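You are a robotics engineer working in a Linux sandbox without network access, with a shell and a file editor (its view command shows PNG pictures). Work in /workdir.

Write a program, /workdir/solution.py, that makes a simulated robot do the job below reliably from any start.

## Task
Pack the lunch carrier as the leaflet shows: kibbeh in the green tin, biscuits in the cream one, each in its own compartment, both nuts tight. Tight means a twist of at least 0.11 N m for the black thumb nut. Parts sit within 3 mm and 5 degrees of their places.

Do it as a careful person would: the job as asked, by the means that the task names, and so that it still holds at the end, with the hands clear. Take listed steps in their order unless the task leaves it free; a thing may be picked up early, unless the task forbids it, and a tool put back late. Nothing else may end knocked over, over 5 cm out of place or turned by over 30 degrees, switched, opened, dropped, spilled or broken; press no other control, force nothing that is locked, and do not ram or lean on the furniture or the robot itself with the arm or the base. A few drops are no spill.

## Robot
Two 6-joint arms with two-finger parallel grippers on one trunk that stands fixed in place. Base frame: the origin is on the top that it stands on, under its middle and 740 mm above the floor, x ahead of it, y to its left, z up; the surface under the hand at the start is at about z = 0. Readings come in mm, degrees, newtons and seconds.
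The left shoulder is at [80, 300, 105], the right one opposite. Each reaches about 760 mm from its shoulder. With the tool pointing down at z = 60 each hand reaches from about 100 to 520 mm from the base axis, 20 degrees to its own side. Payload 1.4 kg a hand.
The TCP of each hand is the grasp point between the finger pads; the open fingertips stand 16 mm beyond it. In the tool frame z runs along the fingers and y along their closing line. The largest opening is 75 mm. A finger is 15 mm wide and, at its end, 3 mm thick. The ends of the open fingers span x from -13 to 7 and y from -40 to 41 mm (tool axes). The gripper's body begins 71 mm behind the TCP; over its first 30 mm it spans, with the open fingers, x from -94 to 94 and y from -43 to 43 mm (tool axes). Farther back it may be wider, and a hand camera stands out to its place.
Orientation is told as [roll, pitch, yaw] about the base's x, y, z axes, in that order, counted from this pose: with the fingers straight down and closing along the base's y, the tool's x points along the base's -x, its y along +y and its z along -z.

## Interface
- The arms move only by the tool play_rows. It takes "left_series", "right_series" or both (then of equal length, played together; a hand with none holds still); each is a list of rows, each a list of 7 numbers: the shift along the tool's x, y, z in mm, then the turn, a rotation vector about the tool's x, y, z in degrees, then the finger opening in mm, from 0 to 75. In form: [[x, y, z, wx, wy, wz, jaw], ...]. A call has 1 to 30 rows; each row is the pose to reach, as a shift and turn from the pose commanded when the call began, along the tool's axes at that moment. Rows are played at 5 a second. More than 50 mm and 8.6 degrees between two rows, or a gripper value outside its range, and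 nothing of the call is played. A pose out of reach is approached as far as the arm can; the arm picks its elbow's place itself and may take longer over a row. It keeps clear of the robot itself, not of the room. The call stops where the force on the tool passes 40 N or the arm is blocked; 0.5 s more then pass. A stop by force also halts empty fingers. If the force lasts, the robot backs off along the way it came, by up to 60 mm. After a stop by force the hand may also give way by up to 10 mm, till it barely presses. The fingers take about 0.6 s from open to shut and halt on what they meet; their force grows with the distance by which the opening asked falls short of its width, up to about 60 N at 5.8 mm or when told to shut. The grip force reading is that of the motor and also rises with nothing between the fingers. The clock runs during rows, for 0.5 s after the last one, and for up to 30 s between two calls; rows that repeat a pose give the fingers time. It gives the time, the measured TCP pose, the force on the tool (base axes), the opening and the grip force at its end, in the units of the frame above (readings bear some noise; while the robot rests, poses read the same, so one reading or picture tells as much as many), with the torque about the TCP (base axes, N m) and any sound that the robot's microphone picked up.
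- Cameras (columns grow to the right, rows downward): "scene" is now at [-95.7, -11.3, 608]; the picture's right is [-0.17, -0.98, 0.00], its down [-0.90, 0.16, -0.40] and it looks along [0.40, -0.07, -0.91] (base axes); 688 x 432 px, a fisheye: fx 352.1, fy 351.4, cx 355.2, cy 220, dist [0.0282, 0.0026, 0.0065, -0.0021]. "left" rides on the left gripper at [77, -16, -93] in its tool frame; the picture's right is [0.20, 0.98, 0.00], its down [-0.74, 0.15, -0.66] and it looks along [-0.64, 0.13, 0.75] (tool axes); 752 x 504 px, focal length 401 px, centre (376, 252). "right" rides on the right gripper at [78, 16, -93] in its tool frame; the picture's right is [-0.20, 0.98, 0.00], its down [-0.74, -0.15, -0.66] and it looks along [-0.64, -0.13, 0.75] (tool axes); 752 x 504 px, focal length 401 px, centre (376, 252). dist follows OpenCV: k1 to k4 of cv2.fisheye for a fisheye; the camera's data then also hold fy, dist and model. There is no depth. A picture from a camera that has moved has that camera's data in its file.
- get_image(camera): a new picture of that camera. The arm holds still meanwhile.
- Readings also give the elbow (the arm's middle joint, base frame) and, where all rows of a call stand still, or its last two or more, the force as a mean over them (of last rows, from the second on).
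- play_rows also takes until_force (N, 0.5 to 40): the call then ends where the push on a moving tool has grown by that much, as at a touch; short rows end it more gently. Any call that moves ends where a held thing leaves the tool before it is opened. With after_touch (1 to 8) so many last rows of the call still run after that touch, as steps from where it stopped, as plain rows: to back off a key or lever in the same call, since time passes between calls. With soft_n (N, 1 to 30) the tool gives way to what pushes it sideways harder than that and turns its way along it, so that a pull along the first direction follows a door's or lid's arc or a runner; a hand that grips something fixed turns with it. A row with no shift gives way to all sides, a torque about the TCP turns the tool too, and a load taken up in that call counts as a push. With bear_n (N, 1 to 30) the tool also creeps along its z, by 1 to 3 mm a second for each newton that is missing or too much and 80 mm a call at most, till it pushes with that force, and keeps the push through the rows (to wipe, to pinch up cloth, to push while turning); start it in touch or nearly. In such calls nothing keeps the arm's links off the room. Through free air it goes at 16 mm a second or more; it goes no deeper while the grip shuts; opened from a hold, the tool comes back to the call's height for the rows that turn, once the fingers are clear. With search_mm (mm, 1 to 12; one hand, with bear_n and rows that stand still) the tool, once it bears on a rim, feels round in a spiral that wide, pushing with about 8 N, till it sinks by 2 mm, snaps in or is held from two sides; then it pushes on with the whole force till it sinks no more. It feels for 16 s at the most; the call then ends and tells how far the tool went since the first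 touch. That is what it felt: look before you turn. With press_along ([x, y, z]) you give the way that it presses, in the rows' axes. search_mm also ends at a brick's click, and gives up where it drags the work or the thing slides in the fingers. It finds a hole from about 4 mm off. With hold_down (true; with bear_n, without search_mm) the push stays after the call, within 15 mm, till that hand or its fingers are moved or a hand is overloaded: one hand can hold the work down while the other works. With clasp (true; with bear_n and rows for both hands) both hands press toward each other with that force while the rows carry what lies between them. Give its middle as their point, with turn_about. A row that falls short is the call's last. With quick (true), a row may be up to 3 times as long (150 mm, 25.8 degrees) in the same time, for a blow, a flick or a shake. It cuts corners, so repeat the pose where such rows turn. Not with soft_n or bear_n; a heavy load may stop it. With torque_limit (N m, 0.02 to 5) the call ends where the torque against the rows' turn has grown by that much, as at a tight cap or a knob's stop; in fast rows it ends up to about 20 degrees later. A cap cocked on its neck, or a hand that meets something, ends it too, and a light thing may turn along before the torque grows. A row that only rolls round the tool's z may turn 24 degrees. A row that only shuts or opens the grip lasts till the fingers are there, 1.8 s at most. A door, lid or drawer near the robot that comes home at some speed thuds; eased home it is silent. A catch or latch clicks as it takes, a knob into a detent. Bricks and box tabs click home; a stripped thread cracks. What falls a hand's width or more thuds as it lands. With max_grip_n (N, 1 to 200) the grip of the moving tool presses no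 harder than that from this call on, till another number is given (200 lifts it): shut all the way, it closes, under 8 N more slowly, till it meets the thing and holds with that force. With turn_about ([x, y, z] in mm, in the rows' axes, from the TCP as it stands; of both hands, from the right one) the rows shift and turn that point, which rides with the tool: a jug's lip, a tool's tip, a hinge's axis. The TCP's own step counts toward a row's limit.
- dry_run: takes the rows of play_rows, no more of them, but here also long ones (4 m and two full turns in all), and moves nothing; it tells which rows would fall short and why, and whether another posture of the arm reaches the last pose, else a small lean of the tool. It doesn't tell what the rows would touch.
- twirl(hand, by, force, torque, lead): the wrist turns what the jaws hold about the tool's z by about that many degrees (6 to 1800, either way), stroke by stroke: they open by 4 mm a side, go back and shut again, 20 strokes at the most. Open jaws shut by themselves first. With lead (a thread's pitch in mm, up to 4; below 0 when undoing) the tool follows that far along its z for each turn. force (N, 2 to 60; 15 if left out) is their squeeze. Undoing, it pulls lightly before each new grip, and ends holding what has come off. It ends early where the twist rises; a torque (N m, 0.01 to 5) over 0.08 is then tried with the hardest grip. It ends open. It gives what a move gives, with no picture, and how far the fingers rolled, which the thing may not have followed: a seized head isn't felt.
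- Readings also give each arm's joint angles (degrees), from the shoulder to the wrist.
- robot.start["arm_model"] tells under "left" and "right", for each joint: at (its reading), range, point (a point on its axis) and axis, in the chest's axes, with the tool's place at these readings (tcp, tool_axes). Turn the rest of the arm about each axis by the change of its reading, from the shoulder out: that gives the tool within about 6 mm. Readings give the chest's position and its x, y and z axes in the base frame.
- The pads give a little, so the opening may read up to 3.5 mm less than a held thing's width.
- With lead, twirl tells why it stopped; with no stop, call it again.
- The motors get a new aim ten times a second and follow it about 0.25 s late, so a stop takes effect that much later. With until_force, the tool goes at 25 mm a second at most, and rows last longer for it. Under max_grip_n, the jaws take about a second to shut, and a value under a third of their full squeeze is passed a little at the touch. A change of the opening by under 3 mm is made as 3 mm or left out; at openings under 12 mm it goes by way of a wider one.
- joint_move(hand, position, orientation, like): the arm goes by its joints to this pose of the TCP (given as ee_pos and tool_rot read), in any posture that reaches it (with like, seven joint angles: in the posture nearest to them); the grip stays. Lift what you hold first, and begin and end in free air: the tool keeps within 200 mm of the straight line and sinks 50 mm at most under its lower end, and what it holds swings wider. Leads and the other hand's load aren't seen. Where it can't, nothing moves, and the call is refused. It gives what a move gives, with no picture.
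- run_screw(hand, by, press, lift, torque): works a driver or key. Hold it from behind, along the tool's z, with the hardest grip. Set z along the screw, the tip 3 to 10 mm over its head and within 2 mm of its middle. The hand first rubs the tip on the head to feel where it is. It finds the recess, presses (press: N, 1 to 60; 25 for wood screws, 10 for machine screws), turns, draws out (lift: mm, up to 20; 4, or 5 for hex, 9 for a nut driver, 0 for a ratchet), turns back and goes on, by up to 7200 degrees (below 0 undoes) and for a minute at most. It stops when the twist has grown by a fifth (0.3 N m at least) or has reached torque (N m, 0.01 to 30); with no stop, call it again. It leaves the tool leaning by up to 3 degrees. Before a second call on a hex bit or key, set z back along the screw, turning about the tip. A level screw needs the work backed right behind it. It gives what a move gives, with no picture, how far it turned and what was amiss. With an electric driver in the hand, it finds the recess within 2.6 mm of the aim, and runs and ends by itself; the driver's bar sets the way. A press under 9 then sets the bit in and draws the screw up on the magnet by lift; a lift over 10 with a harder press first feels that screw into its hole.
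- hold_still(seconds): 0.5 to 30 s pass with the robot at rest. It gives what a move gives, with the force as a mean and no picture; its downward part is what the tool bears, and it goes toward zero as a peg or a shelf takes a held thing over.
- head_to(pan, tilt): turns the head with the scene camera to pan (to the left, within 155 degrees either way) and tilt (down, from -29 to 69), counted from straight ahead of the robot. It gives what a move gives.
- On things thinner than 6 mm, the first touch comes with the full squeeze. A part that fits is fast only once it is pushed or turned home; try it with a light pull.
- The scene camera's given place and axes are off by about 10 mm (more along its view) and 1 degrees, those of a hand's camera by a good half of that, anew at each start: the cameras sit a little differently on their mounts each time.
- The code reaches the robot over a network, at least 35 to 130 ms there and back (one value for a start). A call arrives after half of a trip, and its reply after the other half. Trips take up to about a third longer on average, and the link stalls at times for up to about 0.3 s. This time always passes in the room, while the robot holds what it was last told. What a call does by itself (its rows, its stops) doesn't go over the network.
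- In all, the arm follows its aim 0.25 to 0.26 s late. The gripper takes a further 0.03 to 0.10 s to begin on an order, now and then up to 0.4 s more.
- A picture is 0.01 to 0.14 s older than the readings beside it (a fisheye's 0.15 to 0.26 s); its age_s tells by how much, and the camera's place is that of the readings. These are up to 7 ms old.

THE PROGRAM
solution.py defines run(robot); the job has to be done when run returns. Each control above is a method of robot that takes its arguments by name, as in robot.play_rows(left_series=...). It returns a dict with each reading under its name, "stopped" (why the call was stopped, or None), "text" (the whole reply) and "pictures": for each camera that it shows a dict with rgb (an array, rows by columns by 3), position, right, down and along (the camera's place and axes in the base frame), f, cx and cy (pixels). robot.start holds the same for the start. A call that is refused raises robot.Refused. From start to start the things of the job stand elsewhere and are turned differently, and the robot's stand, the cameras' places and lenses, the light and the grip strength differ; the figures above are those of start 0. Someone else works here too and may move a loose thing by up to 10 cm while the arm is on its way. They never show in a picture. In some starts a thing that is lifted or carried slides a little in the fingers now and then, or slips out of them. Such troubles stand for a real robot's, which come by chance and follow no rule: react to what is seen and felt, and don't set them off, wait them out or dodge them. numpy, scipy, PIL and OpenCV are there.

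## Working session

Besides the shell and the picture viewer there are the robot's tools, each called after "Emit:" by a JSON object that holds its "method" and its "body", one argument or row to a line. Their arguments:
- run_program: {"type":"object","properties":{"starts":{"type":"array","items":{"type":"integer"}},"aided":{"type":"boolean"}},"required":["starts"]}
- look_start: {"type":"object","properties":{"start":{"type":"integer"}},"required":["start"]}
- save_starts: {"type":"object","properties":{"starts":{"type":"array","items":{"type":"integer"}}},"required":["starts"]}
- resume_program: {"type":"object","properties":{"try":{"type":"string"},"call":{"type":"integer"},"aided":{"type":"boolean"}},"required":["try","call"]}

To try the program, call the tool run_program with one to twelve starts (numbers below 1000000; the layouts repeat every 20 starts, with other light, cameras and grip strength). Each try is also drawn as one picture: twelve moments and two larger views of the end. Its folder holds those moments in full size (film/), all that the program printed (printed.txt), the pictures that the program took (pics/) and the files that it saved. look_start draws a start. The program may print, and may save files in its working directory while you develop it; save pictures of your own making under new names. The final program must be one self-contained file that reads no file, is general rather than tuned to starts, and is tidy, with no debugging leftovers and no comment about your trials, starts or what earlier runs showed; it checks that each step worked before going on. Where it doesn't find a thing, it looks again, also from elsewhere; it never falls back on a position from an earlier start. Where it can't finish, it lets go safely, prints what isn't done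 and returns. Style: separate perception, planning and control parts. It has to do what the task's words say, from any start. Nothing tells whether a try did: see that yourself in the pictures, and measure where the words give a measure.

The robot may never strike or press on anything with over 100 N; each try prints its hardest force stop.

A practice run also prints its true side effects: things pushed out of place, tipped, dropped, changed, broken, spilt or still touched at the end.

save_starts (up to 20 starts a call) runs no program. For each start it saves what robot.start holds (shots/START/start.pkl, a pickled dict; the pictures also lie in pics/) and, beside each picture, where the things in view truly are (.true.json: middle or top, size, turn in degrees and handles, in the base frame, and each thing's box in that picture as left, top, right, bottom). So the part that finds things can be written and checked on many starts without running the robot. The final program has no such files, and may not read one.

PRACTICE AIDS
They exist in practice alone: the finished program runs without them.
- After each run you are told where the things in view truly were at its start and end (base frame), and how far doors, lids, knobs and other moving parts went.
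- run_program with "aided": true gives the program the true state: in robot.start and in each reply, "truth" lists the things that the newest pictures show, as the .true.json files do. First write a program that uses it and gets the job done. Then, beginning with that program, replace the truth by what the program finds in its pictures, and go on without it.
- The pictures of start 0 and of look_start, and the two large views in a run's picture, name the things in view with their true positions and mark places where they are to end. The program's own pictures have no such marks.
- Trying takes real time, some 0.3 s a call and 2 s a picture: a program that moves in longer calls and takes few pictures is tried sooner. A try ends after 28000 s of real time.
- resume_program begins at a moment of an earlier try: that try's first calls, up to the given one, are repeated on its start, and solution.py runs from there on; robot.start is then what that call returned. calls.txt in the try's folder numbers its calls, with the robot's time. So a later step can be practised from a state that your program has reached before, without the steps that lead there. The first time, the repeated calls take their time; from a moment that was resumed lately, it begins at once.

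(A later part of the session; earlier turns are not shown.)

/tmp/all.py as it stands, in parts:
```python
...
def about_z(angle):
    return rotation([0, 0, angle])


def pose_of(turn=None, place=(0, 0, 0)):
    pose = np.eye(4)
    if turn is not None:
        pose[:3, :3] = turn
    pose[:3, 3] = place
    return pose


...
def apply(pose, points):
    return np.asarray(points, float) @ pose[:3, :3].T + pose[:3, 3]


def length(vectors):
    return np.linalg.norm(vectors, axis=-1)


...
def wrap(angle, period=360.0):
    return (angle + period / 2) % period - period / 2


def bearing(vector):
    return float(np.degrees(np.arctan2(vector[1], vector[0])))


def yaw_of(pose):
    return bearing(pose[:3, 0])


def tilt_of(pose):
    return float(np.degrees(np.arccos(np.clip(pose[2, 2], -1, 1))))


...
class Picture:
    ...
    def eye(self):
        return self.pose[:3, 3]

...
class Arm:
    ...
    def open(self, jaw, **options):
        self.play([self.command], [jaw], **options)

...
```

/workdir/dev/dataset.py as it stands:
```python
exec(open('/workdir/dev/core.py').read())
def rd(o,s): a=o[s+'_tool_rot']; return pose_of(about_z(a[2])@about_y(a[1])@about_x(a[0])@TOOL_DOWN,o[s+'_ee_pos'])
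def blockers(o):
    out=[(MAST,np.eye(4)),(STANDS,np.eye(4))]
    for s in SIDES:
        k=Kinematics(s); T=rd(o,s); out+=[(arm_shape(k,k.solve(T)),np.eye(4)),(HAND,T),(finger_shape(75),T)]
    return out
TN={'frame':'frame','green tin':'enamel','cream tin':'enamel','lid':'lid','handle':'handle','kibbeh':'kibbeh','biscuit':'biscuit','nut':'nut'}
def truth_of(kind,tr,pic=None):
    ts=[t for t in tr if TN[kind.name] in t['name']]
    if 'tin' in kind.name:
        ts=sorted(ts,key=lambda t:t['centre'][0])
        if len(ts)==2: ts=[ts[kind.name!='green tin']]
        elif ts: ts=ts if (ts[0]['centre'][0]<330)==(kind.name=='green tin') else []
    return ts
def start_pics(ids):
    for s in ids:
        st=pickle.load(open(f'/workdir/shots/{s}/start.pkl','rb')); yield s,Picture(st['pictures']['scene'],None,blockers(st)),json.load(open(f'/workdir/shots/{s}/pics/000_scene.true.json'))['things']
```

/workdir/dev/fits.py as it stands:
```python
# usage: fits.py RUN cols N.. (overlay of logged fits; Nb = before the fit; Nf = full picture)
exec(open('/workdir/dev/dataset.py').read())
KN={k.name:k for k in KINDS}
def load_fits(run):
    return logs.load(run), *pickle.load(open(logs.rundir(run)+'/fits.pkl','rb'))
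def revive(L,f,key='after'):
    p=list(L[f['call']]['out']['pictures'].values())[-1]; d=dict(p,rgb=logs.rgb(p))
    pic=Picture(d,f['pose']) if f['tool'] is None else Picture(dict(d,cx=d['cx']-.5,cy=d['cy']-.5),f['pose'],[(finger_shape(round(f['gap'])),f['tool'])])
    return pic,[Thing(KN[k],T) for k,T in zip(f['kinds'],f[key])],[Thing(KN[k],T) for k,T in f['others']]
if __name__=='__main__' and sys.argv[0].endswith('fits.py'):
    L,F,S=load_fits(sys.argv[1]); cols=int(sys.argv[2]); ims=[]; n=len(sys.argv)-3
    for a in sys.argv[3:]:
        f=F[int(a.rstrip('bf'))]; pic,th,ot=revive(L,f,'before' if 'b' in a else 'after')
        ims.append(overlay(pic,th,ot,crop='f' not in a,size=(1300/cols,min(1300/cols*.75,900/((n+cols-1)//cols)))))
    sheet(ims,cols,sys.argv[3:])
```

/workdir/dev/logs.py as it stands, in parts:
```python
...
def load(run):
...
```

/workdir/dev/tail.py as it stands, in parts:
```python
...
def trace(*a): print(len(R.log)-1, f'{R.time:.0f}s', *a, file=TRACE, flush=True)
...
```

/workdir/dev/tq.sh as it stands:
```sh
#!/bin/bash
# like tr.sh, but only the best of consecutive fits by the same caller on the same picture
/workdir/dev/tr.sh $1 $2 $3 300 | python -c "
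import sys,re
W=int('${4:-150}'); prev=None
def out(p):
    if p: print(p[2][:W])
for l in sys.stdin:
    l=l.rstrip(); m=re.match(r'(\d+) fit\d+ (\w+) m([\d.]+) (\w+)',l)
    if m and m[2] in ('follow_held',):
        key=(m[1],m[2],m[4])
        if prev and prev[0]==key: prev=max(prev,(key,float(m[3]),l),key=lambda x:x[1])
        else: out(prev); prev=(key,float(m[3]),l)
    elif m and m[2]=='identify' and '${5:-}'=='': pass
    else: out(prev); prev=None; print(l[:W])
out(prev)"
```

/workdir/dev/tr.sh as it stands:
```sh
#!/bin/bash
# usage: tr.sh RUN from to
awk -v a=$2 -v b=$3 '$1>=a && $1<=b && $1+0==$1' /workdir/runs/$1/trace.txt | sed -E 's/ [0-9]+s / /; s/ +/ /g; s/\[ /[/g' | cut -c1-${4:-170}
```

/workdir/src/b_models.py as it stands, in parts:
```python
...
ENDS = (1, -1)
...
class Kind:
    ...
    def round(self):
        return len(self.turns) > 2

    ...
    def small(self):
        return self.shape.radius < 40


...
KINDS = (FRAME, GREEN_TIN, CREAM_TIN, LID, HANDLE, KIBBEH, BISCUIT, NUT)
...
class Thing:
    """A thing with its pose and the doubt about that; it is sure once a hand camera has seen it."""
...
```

```bash
cd /workdir && dev/tq.sh 035_start1 790 880 | sed 's/follow_held/held/'
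```

```text
794 descend left 0.4 err[0.1 0.2 0.4 0. 0. -0. ]
795 grip jaw0 gap15.0 f50.8
798 fit589 held m0.76 handle err[-1.5 -3.4 10.6] y0.2 t1.5/2
798 seat [0. 0. 92.] heading1
801 fit597 held m0.72 handle err[-0.3 -0.3 2.5] y0.5 t0.2/2
801 fit605 measure m0.89 frame err[0.7 -3.1 2.3] y0.3 t0.5/0 lid err[0.8 -1.8 2.4] t0.8/0
803 descend left 0.6 err[-0.1 0.6 0.6 0.2 -0.3 0.2]
805 fit606 held m0.73 handle err[-0.3 -0.5 2.8] y0.6 t0.3/1
805 fit614 measure m0.91 frame err[1.6 -2.5 2.2] y0.6 t0.6/0 lid err[2. -1.2 2.2] t0.7/0
814 descend left -1.9 err[-0.1 1.2 -1.9 -0. -0. -0.1]
816 fit615 held m0.69 handle err[0.8 0.3 3.1] y0.3 t0.6/1
816 fit623 measure m0.87 frame err[1.9 -2.1 2.5] y0.7 t0.7/0 lid err[2.2 -0.7 2.6] t0.7/0
821 descend left 2.8 err[-0. 0.7 2.8 0. -0. -0.1]
825 fit624 measure m0.67 frame err[1.2 -2.8 2.1] y0.7 t0.7/0 handle err[0.4 -1.5 -2.1] y0.2 t0.4/0
825 accept True [1.1 0.7 -1. 0.3 -0.2 -0.6]
826 advance nut
826 choose right lean15 cost2.4 at[15.7 -120.5 12.7]
830 choose right lean15 cost2.0 at[18.6 -114.9 8.7]
833 fit628 follow m0.89 nut err[0.3 2.9 -0.1] t0.3/0
840 descend left -0.1 err[-0.2 0. -0.1 -0.1 0. -0.1]
841 grip jaw0 gap24.6 f51.5
844 fit629 held m0.83 nut err[-0.7 3.4 0.2] t0.5/0
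844 seat [-78. 0. 103.9] heading75
847 fit630 held m0.89 nut err[0.8 3.6 -0.1] t0.3/0
847 fit631 measure m0.66 frame err[-0.4 1.2 1.4] y-0.0 t0.4/0 handle err[-1.1 0.9 -1.3] y-0.5 t1.8/0
850 descend left -1.0 err[0.1 -0.5 -1. -0. -0.1 0.1]
852 fit632 held m0.89 nut err[-1.2 3.4 0.2] t0.3/1
852 fit633 measure m0.64 frame err[-1.8 1.5 1.6] y0.2 t0.9/0 handle err[-3.7 0.4 -0.6] y-0.1 t0.8/0
855 descend left 1.1 err[-0. 0.7 1.1 0. 0.1 0.1]
857 fit634 held m0.84 nut err[-0.6 3.5 -0. ] t1.2/1
857 fit635 measure m0.63 frame err[-2.1 1.9 1.6] y0.5 t0.9/0 handle err[-4.4 1. -1.7] y0.6 t0.6/0
864 descend left 5.5 err[-0.5 -0.3 5.5 0.1 0. 0.1]
867 fit636 held m0.85 nut err[1.3 4. -0.6] t1.2/1
867 fit637 measure m0.60 frame err[-1.2 1.5 1.9] y0.3 t0.6/0 handle err[-3.4 0.9 -1.1] y0.6 t2.3/0
869 descend left -0.9 err[-0.5 -0.8 -0.9 -0.1 -0.2 -0.1]
871 fit638 held m0.85 nut err[-0.9 3.5 -0.3] t0.4/1
871 fit639 measure m0.64 frame err[-1.6 1.5 1.7] y0.4 t0.8/0 handle err[-3.7 0.5 -0.1] y0.3 t2.6/0
877 descend left 6.1 err[-0.2 0.5 6.1 0.2 -0.2 0.1]
880 fit640 held m0.84 nut err[0.3 3.6 -0.5] t0.3/1
880 fit641 measure m0.64 frame err[-1.2 1.5 1.5] y0.4 t0.8/0 handle err[-2.8 0.9 -1.5] y0.2 t0.4/0
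```

```bash
cd /workdir && sed -i 's/return self.shape.radius < 40/return bool(self.shape.radius < 40)/' src/b_models.py && cat > dev/relerr.py <<'E'
# error of held thing minus error of frame in the same picture, in axes (away from camera, left, up), per run and kind
exec(open('/workdir/dev/dataset.py').read())
import glob,collections
KN={k.name:k for k in KINDS}; TN={'frame':'frame','green tin':'enamel','cream tin':'enamel','lid':'lid','handle':'handle','nut':'nut'}
kinds=sys.argv[2].split(',')
for d in sorted(glob.glob(f'/workdir/runs/{sys.argv[1]}*'),key=lambda d:int(d.split('start')[1])):
    L=pickle.load(open(d+'/log.pkl','rb')); F,S=pickle.load(open(d+'/fits.pkl','rb')); D=collections.defaultdict(list)
    for f in F:
        if f['who']=='measure' and f['others'] and f['others'][0][0] in kinds and f['tool'] is not None:
            tr=L[f['call']]['out']['truth']; tr=tr['things'] if isinstance(tr,dict) else tr
            def err(k,T):
                t=Thing(KN[k],T); c=[x for x in tr if TN[k] in x['name']]
                if not c: return np.full(4,np.nan)
                x=min(c,key=lambda x:length(x['centre']-t.middle)); return np.append(t.middle-x['centre'],wrap(yaw_of(T)-x['yaw'],180)*(not KN[k].round))
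            k,T=f['others'][0]; eh=err(k,T); ef=err('frame',f['after'][0]); 
            if k=='nut':
                post=min((apply(f['after'][0],[e*78,0,0]) for e in ENDS),key=lambda p:length(p[:2]-T[:2,3]))
                ef[:3]+=np.cross(np.radians([0,0,ef[3]]),post-f['after'][0][:3,3]); ef[3]=0
            ray=T[:3,3]-f['pose'][:3,3]; A=about_z(bearing(ray)); r=eh-ef
            D[k,round(180-tilt_of(f['tool']),-1),round(tilt_of(pose_of(np.eye(3)))+np.degrees(np.arctan2(length(ray[:2]),-ray[2])),-1)].append([*(r[:3]@A),r[3],*(eh[:3]@A),*(ef[:3]@A)])
    for k,v in D.items():
        v=np.array(v); m=np.nanmedian(v,0); print(d.split('start')[1],k,len(v),'rel',m[:4].round(1),'sd',np.nanstd(v,0)[:4].round(1),'held',m[4:7].round(1),'frame',m[7:].round(1))
E
python dev/relerr.py 035 handle; python dev/relerr.py 035 nut
```

```text
1 ('handle', 40.0, np.float64(60.0)) 3 rel [-0.9  2.5  0.6  0. ] sd [0.4 0.3 0.2 0.2] held [-0.3 -0.3  2.8] frame [ 1.4 -2.6  2.3]
3 ('handle', 20.0, np.float64(40.0)) 16 rel [-1.3  1.  -0.   3.5] sd [0.6 0.3 0.2 0.6] held [3.2 2.  1.8] frame [4.6 1.  1.8]
3 ('handle', 30.0, np.float64(40.0)) 28 rel [-0.7  0.7 -0.1  4. ] sd [0.6 0.3 0.3 0.5] held [3.7 1.8 1.7] frame [4.2 1.  1.8]
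3 ('handle', 30.0, np.float64(50.0)) 42 rel [-1.1  0.8  0.   4.2] sd [0.5 0.3 0.4 0.5] held [3.2 1.8 1.9] frame [4.5 1.  1.9]
3 ('handle', 40.0, np.float64(50.0)) 20 rel [-1.4  0.6 -0.3  5.1] sd [0.4 0.3 0.3 0.6] held [3.1 1.7 1.7] frame [4.6 1.1 2.1]
9 ('handle', 20.0, np.float64(50.0)) 8 rel [-4.1  0.   2.1  0.6] sd [0.9 0.3 1.1 0.3] held [-2.7  3.4  1.6] frame [ 1.3  3.4 -0.5]
9 ('handle', 30.0, np.float64(50.0)) 28 rel [-4.   0.   1.6  0. ] sd [0.5 0.3 0.3 0.3] held [-2.6  3.6  1.1] frame [ 1.3  3.5 -0.6]
10 ('handle', 40.0, np.float64(60.0)) 13 rel [-2.1  1.8  0.6 -1.1] sd [0.3 0.3 0.3 0.3] held [1.9 1.7 1.3] frame [4.  0.  0.6]
10 ('handle', 50.0, np.float64(60.0)) 2 rel [-2.2  2.1  0.5 -1.1] sd [0.3 0.2 0.1 0.3] held [1.8 1.8 1.1] frame [ 3.9 -0.2  0.6]
10 ('handle', 50.0, np.float64(70.0)) 13 rel [-2.2  1.8  0.7 -1.1] sd [0.4 0.2 0.4 0.3] held [1.8 1.  1.2] frame [ 3.8 -0.8  0.5]
10 ('handle', 20.0, np.float64(50.0)) 5 rel [-1.3  1.2  1.2 -0.8] sd [0.3 0.4 0.3 0.3] held [2.7 1.8 1.9] frame [4.  0.7 0.8]
10 ('handle', 30.0, np.float64(50.0)) 15 rel [-1.5  1.3  1.2 -1. ] sd [0.3 0.3 0.3 0.3] held [2.1 1.1 2.1] frame [ 3.6 -0.4  0.8]
10 ('handle', 30.0, np.float64(60.0)) 2 rel [-2.   1.4  1.1 -0.9] sd [0.2 0.2 0.2 0.3] held [1.8 1.2 1.9] frame [ 3.7 -0.2  0.8]
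11 ('handle', 20.0, np.float64(50.0)) 4 rel [-0.9 -0.7  0.1 -0.7] sd [0.2 0.4 0.2 0.2] held [-1.7 -1.2  1.4] frame [-0.9 -0.4  1.3]
12 ('handle', 40.0, np.float64(60.0)) 6 rel [-2.2  0.4  1.4  0.3] sd [0.3 0.3 0.3 0.2] held [-0.1  1.9  1. ] frame [ 2.   1.6 -0.5]
12 ('handle', 50.0, np.float64(60.0)) 1 rel [-1.9  0.3  0.8 -0. ] sd [0. 0. 0. 0.] held [0.  2.6 0.4] frame [ 2.   2.2 -0.5]
12 ('handle', 50.0, np.float64(70.0)) 2 rel [-2.4  0.   0.8  0.3] sd [0.  0.4 0.2 0.3] held [-0.2  2.1  0.6] frame [ 2.1  2.1 -0.2]
16 ('handle', 10.0, np.float64(40.0)) 3 rel [-2.6 -1.   1.6 -0.6] sd [0.2 0.4 0.4 0. ] held [-1.  -2.2  1.3] frame [ 1.4 -1.1 -0.5]
16 ('handle', 20.0, np.float64(40.0)) 9 rel [-2.6 -0.7  1.9 -0.7] sd [0.4 0.5 0.3 0.6] held [-1.2 -1.9  1.5] frame [ 1.3 -1.2 -0.5]
16 ('handle', 20.0, np.float64(50.0)) 6 rel [-2.2 -1.2  1.3  0.9] sd [0.5 0.4 0.3 0.5] held [-0.6 -2.1  0.8] frame [ 1.7 -0.7 -0.4]
18 ('handle', 40.0, np.float64(60.0)) 3 rel [-0.5  0.7  0.4 -0.6] sd [0.3 0.  0.2 0.2] held [-0.4  1.4  1.4] frame [0.4 0.7 1.1]
19 ('handle', 20.0, np.float64(50.0)) 4 rel [-2.1 -0.6  0.4 -0.9] sd [0.3 0.3 0.2 0.1] held [-0.4 -1.6  1.9] frame [ 1.8 -1.3  1.4]
1 ('nut', 10.0, np.float64(50.0)) 31 rel [ 2.7 -0.1 -1.5  0. ] sd [0.6 0.6 1.1 0. ] held [ 3.9  1.3 -0.1] frame [1.2 1.6 1.1]
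1 ('nut', 20.0, np.float64(50.0)) 45 rel [ 2.7 -0.  -1.7  0. ] sd [0.6 0.5 0.6 0. ] held [ 3.   1.9 -0.1] frame [0.2 1.9 1.6]
11 ('nut', 10.0, np.float64(20.0)) 2 rel [ 1.1  0.3 -4.1  0. ] sd [0.3 0.2 0.4 0. ] held [-0.5  0.9 -2.4] frame [-1.6  0.6  1.7]
12 ('nut', 10.0, np.float64(50.0)) 6 rel [ 2.   0.9 -1.   0. ] sd [0.3 0.3 0.3 0. ] held [ 3.5  2.3 -1.4] frame [ 1.5  1.5 -0.4]
12 ('nut', 30.0, np.float64(60.0)) 2 rel [ 0.7 -1.  -0.8  0. ] sd [0.2 0.3 0.  0. ] held [ 2.7 -0.6 -0.9] frame [ 2.   0.4 -0.1]
16 ('nut', 20.0, np.float64(50.0)) 4 rel [ 1.7 -0.3 -1.   0. ] sd [0.5 0.2 0.5 0. ] held [ 4.2 -0.4 -1. ] frame [ 2.7 -0.2  0.2]
16 ('nut', 10.0, np.float64(50.0)) 12 rel [ 2.  -0.2 -1.6  0. ] sd [0.4 0.3 0.3 0. ] held [ 4.  -0.3 -1.1] frame [ 2.  -0.   0.4]
18 ('nut', 30.0, np.float64(60.0)) 47 rel [ 3.9 -0.2 -0.7  0. ] sd [0.5 0.6 0.5 0. ] held [ 3.5 -0.2  0.5] frame [-0.2 -0.3  1.3]
18 ('nut', 20.0, np.float64(60.0)) 5 rel [ 3.9  1.  -1.3  0. ] sd [0.3 0.5 0.2 0. ] held [ 3.4 -0.3  0.8] frame [-0.4 -1.3  2. ]
19 ('nut', 20.0, np.float64(50.0)) 3 rel [ 0.4 -0.3 -1.1  0. ] sd [0.4 0.2 0.3 0. ] held [ 2.5  1.2 -0.4] frame [2.  1.5 0.5]
19 ('nut', 10.0, np.float64(50.0)) 1 rel [ 0.4 -0.9 -1.2  0. ] sd [0. 0. 0. 0.] held [ 2.8 -0.4 -0.6] frame [2.4 0.5 0.6]
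19 ('nut', 20.0, np.float64(60.0)) 2 rel [ 1.1 -0.6 -1.5  0. ] sd [0.3 0.1 0.4 0. ] held [ 3.1 -1.   0.4] frame [ 2.1 -0.4  1.8]
```

```bash
cd /workdir && dev/tq.sh 035_start11 745 790 | sed 's/follow_held/held/'; echo; dev/tq.sh 035_start1 1390 1420 | sed 's/follow_held/held/'; echo;  dev/tq.sh 035_start11 655 700 | sed 's/follow_held/held/'
```

```text
745 fit510 measure m0.86 frame err[-0.4 -0.2 1.2] y0.1 t1.1/0 handle err[0.3 -0.2 -0. ] y0.6 t0.3/1
745 accept True [1.2 -0.7 1. -0.8 -0. 0.5]
746 advance nut
746 choose right lean15 cost3.4 at[177.7 -373.7 11.9]
749 choose right lean15 cost3.0 at[178. -366.7 13.1]
752 fit515 follow m0.89 nut err[0.3 -1. -4. ] t0.7/0
759 descend left 0.3 err[-0.1 0.1 0.3 -0.1 -0.1 -0.2]
760 grip jaw0 gap24.6 f56.8
763 fit516 held m0.89 nut err[0.6 -1.3 -3.3] t0.9/0
763 seat [78. 0. 103.9] heading90
767 fit517 held m0.83 nut err[0.2 -1.1 -1.9] t0.6/1
767 fit518 measure m0.75 frame err[1.1 -0.9 1.7] y-0.0 t0.5/0 handle err[0.8 -1.9 -0.2] y0.1 t1.0/1
769 descend left 0.3 err[-0. -0.3 0.3 -0.2 0.3 -0. ]
771 fit519 held m0.86 nut err[0.1 -0.9 -2.8] t0.7/1
771 fit520 measure m0.76 frame err[1.4 -1.3 1.7] y-0.0 t0.6/0 handle err[1.2 -2.3 0.2] y-0.0 t1.2/1
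778 descend left 2.5 err[0.7 -0.2 2.5 0.3 -0.6 0. ]
779 !! {'heard': 'thud'}
782 fit521 measure m0.73 frame err[1.4 -1.4 1.7] y-0.0 t0.6/0 nut err[-202.5 55.2 104.3] t1.0/180
782 TROUBLE seat Trouble('the nut does not sit as it should')
782 recover Trouble('the nut does not sit as it should')
786 search_carrier nut
789 fit523 measure m0.69 frame err[-1.5 -1.8 0.6] y-0.8 t0.8/0 handle err[-1.8 -1.5 -1.1] y-1.0 t0.9/1
789 ERROR search_carrier TypeError("can't multiply sequence by non-int of type 'numpy.bool'")
789 e "solution.py", line 2389, in g
789 END real 3251s cpu 474s

1395 descend left 4.6 err[0.7 0.3 4.6 0.6 0.1 0.3]
1396 TROUBLE seat Trouble('the nut does not go in')
1396 recover Trouble('the nut does not go in')
1399 fit797 held m0.87 nut err[0.6 1.7 0.1] t0.3/1
1399 advance nut
1399 seat [-78. 0. 103.9] heading134
1402 fit798 held m0.81 nut err[-2.9 3.5 -0.5] t0.5/1
1402 fit799 measure m0.64 frame err[-0.9 0.1 4.2] y-0.5 t0.8/0 handle err[-1.7 0.9 1.8] y-0.2 t0.6/0
1406 descend left 0.7 err[-0. 0.4 0.7 -0.1 0.1 0.1]
1408 fit800 held m0.78 nut err[-2.9 4.4 -1. ] t1.0/1
1408 fit801 measure m0.63 frame err[-0.8 -0.1 4.5] y-0.5 t0.8/0 handle err[-1.7 0.5 1.7] y-0.3 t0.4/0
1415 descend left 1.5 err[0.9 0.1 1.5 0.4 -0. -0. ]
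1416 !! {'heard': 'thud'}
1419 fit802 measure m0.57 frame err[-1.8 -0.1 4.7] y-0.5 t0.8/0 nut err[26.9 117.2 108.8] t1.2/0
1419 TROUBLE seat Trouble('the nut does not sit as it should')
1419 recover Trouble('the nut does not sit as it should')

655 fit459 follow m0.86 lid err[1. -3. 0.1] t0.1/0
663 descend left -0.5 err[-0.9 0.9 -0.5 0.2 -0.1 -0.1]
664 grip jaw0 gap20.6 f57.6
667 fit460 held m0.89 lid err[1.8 -2.3 0.3] t0.1/0
667 seat [0. 0. 82.] heading-60
670 fit461 held m0.79 lid err[2. -0.4 -0.8] t0.3/1
670 fit462 measure m0.71 frame err[1.1 -0.3 -0.5] y-0.3 t1.0/0 biscuit err[-0.9 0.7 -0.9] t1.0/0
674 descend left -0.3 err[-0.2 0.1 -0.3 -0.2 -0. 0.1]
676 fit463 held m0.79 lid err[1.3 -0.9 -0.7] t0.9/1
676 fit464 measure m0.72 frame err[1. -0.4 -0.2] y-0.3 t1.1/0 biscuit err[-0.9 0.6 -0.7] t1.1/0
680 descend left -1.2 err[-0.5 -0.5 -1.2 0.1 0.1 -0.2]
682 fit465 held m0.80 lid err[1.6 -0.2 -0.3] t1.3/1
682 fit466 measure m0.71 frame err[0.9 -0.4 -0.1] y-0.3 t1.1/0 biscuit err[-1. 0.5 -0.7] t1.1/0
688 descend left 1.3 err[-0.3 0.4 1.3 -0. 0.1 0.1]
692 fit467 measure m0.77 frame err[0.7 -0.3 -0. ] y-0.2 t1.2/0 lid err[1.8 -0. -0.6] t1.0/1
692 accept True [-0.4 -0.3 1.4 -0.2 -0.1 0.2]
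692 advance handle
692 choose right lean25 cost3.4 at[265. -434.9 35.3]
695 fit468 follow m0.73 handle err[1.1 -4.5 -1.8] y0.0 t0.6/0
695 fit469 follow m0.73 handle err[1.1 -4.3 -1.6] y0.0 t0.6/0
695 fit470 follow m0.68 handle err[0.8 -7.8 -4. ] y0.1 t3.4/0
695 fit471 follow m0.67 handle err[1.4 -2. 0.2] y0.0 t1.2/0
695 fit472 follow m0.66 handle err[0.8 -9.1 -4.5] y0.2 t5.0/0
695 choose right lean24 cost3.0 at[266.1 -437.5 33.2]
698 fit474 follow m0.68 handle err[0.8 -3.9 -0.6] y-0.1 t0.5/0
698 fit475 follow m0.65 handle err[0.9 -2.4 0. ] y-0.2 t1.5/0
698 fit476 follow m0.67 handle err[0.6 -5.1 -1.3] y0.1 t1.5/0
698 fit477 follow m0.61 handle err[0.5 -3.4 -2.8] y-0.5 t3.9/0
698 fit478 follow m0.67 handle err[0.4 -7.5 -2.6] y0.1 t3.6/0
```

```bash
cd /workdir && python dev/fits.py 035_start10 2 450f 443 && cp /tmp/a.png /tmp/b.png && grep -n "measure m\|follow_held" runs/035_start9/trace.txt | awk '$1+0>0' | grep -E ":(96[0-9]|97[0-9]) " | cut -c1-110 | tail -12
```

```text
470:968 1418s  fit686 follow_held m0.63 handle err[ 3.1  1.6 -0.2] y-1.3 t6.2/1
471:968 1418s  fit687 follow_held m0.60 handle err[ 3.8  4.5 -3.9] y1.6 t10.8/1
472:968 1418s  fit688 measure m0.90 frame err[ 3.3 -1.1 -0.5] y0.0 t0.6/0 lid err[ 2.5  0.3 -0.5] t0.6/0
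474:973 1423s  fit689 follow_held m0.74 handle err[3.5 3.2 1. ] y0.3 t1.9/2
475:973 1423s  fit690 follow_held m0.71 handle err[ 3.8  0.8 -2.6] y0.3 t1.3/2
476:973 1423s  fit691 follow_held m0.75 handle err[3.  3.4 1.3] y0.1 t2.2/2
477:973 1423s  fit692 follow_held m0.62 handle err[ 3.6  2.  -1.5] y1.1 t2.8/2
478:973 1423s  fit693 follow_held m0.75 handle err[3.  3.5 1.5] y0.2 t2.3/2
479:973 1423s  fit694 follow_held m0.68 handle err[ 3.6  5.7 -1.3] y1.7 t6.0/2
480:973 1423s  fit695 follow_held m0.68 handle err[ 3.3  1.9 -0.4] y-0.5 t6.4/2
481:973 1423s  fit696 follow_held m0.61 handle err[ 4.2  3.9 -5.4] y2.2 t10.5/2
482:973 1423s  fit697 measure m0.89 frame err[ 3.6 -1.  -0.5] y0.0 t0.7/0 lid err[ 2.8  0.6 -0.6] t0.6/0
```

View /tmp/b.png

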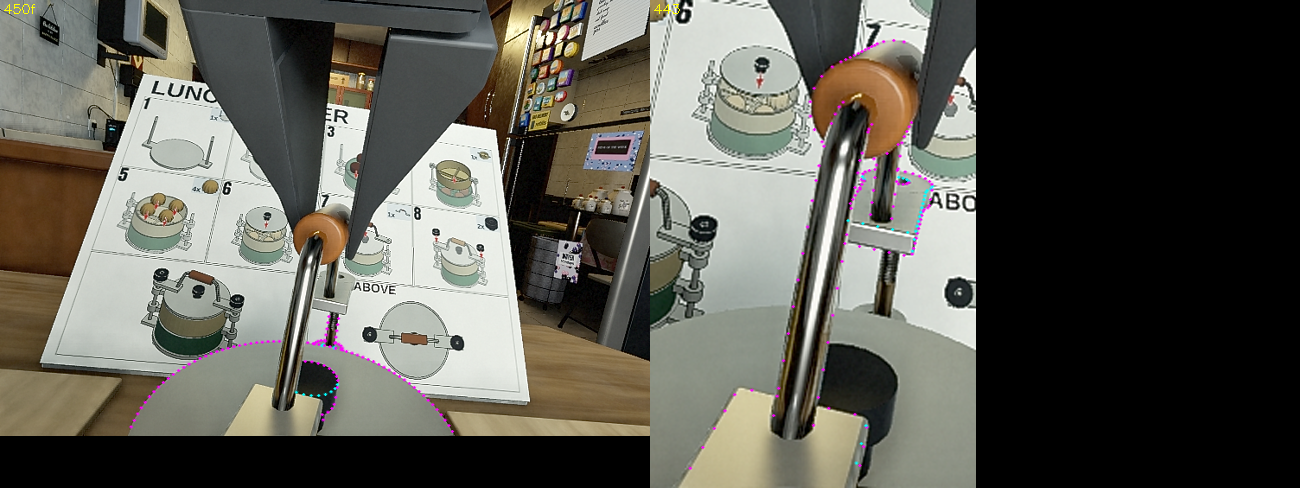

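```bash
cd /workdir
grep -n "cream tin" runs/035_start3/trace.txt | grep -v follow_held | sed -E 's/take_stock.*(cream tin[^;]*);.*/stock \1/' | cut -c1-130 | awk '$1+0<330' | head -24
```

```text
1:5 9s stock cream tin err[11.1  4.7 10. ] y1.8 t1.4/0
18:57 134s stock cream tin err[1.4 0.6 0.1] y-0.4 t0.8/0
40:65 163s stock cream tin err[1.4 0.6 0.1] y-0.4 t0.8/0
47:70 179s stock cream tin err[1.4 0.6 0.1] y-0.4 t0.8/0
197:427 693s stock cream tin err[1.4 0.6 0.1] y-0.4 t0.8/0
227:478 775s advance cream tin
229:481 781s  fit358 follow m0.80 cream tin err[ 3.   1.4 -0.5] y-0.2 t0.4/0
234:484 791s  fit388 follow m0.69 cream tin err[ 2.2  0.1 -0.6] y89.6 t0.5/0
276:540 844s  fit424 measure m0.68 frame err[ 1.8 -0.5  0.9] y0.5 t0.6/0 cream tin err[ 2.8 -0.3  1.9] y89.3 t0.6/0
290:576 904s take_stock lid err[-0.7 -1.1 -4.9] t8.6/8; handle err[-3.2 -0.8 -1.2] y0.1 t1.1/0; biscuit err[ 5.1 -4.6 -2.6] t0.1/0
301:606 973s  fit481 measure m0.74 frame err[3.3 2.  1. ] y0.4 t0.3/0 cream tin err[3.6 2.1 1.1] y89.8 t0.4/0
304:611 976s  fit483 measure m0.74 frame err[3.6 2.1 1.2] y0.3 t0.5/0 cream tin err[3.8 2.1 1.2] y89.6 t0.4/0
```

```bash
cd /workdir; ls; wc -l src/*.py
```

```text
dev
exp
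mk.sh
mkexp.sh
pics
runs
shots
solution.py
src
start0
   184 src/a_geometry.py
   295 src/b_models.py
   225 src/c_vision.py
   411 src/d_survey.py
   160 src/e_calibration.py
   366 src/f_planning.py
   181 src/g_control.py
   513 src/h_job.py
  2335 total
```

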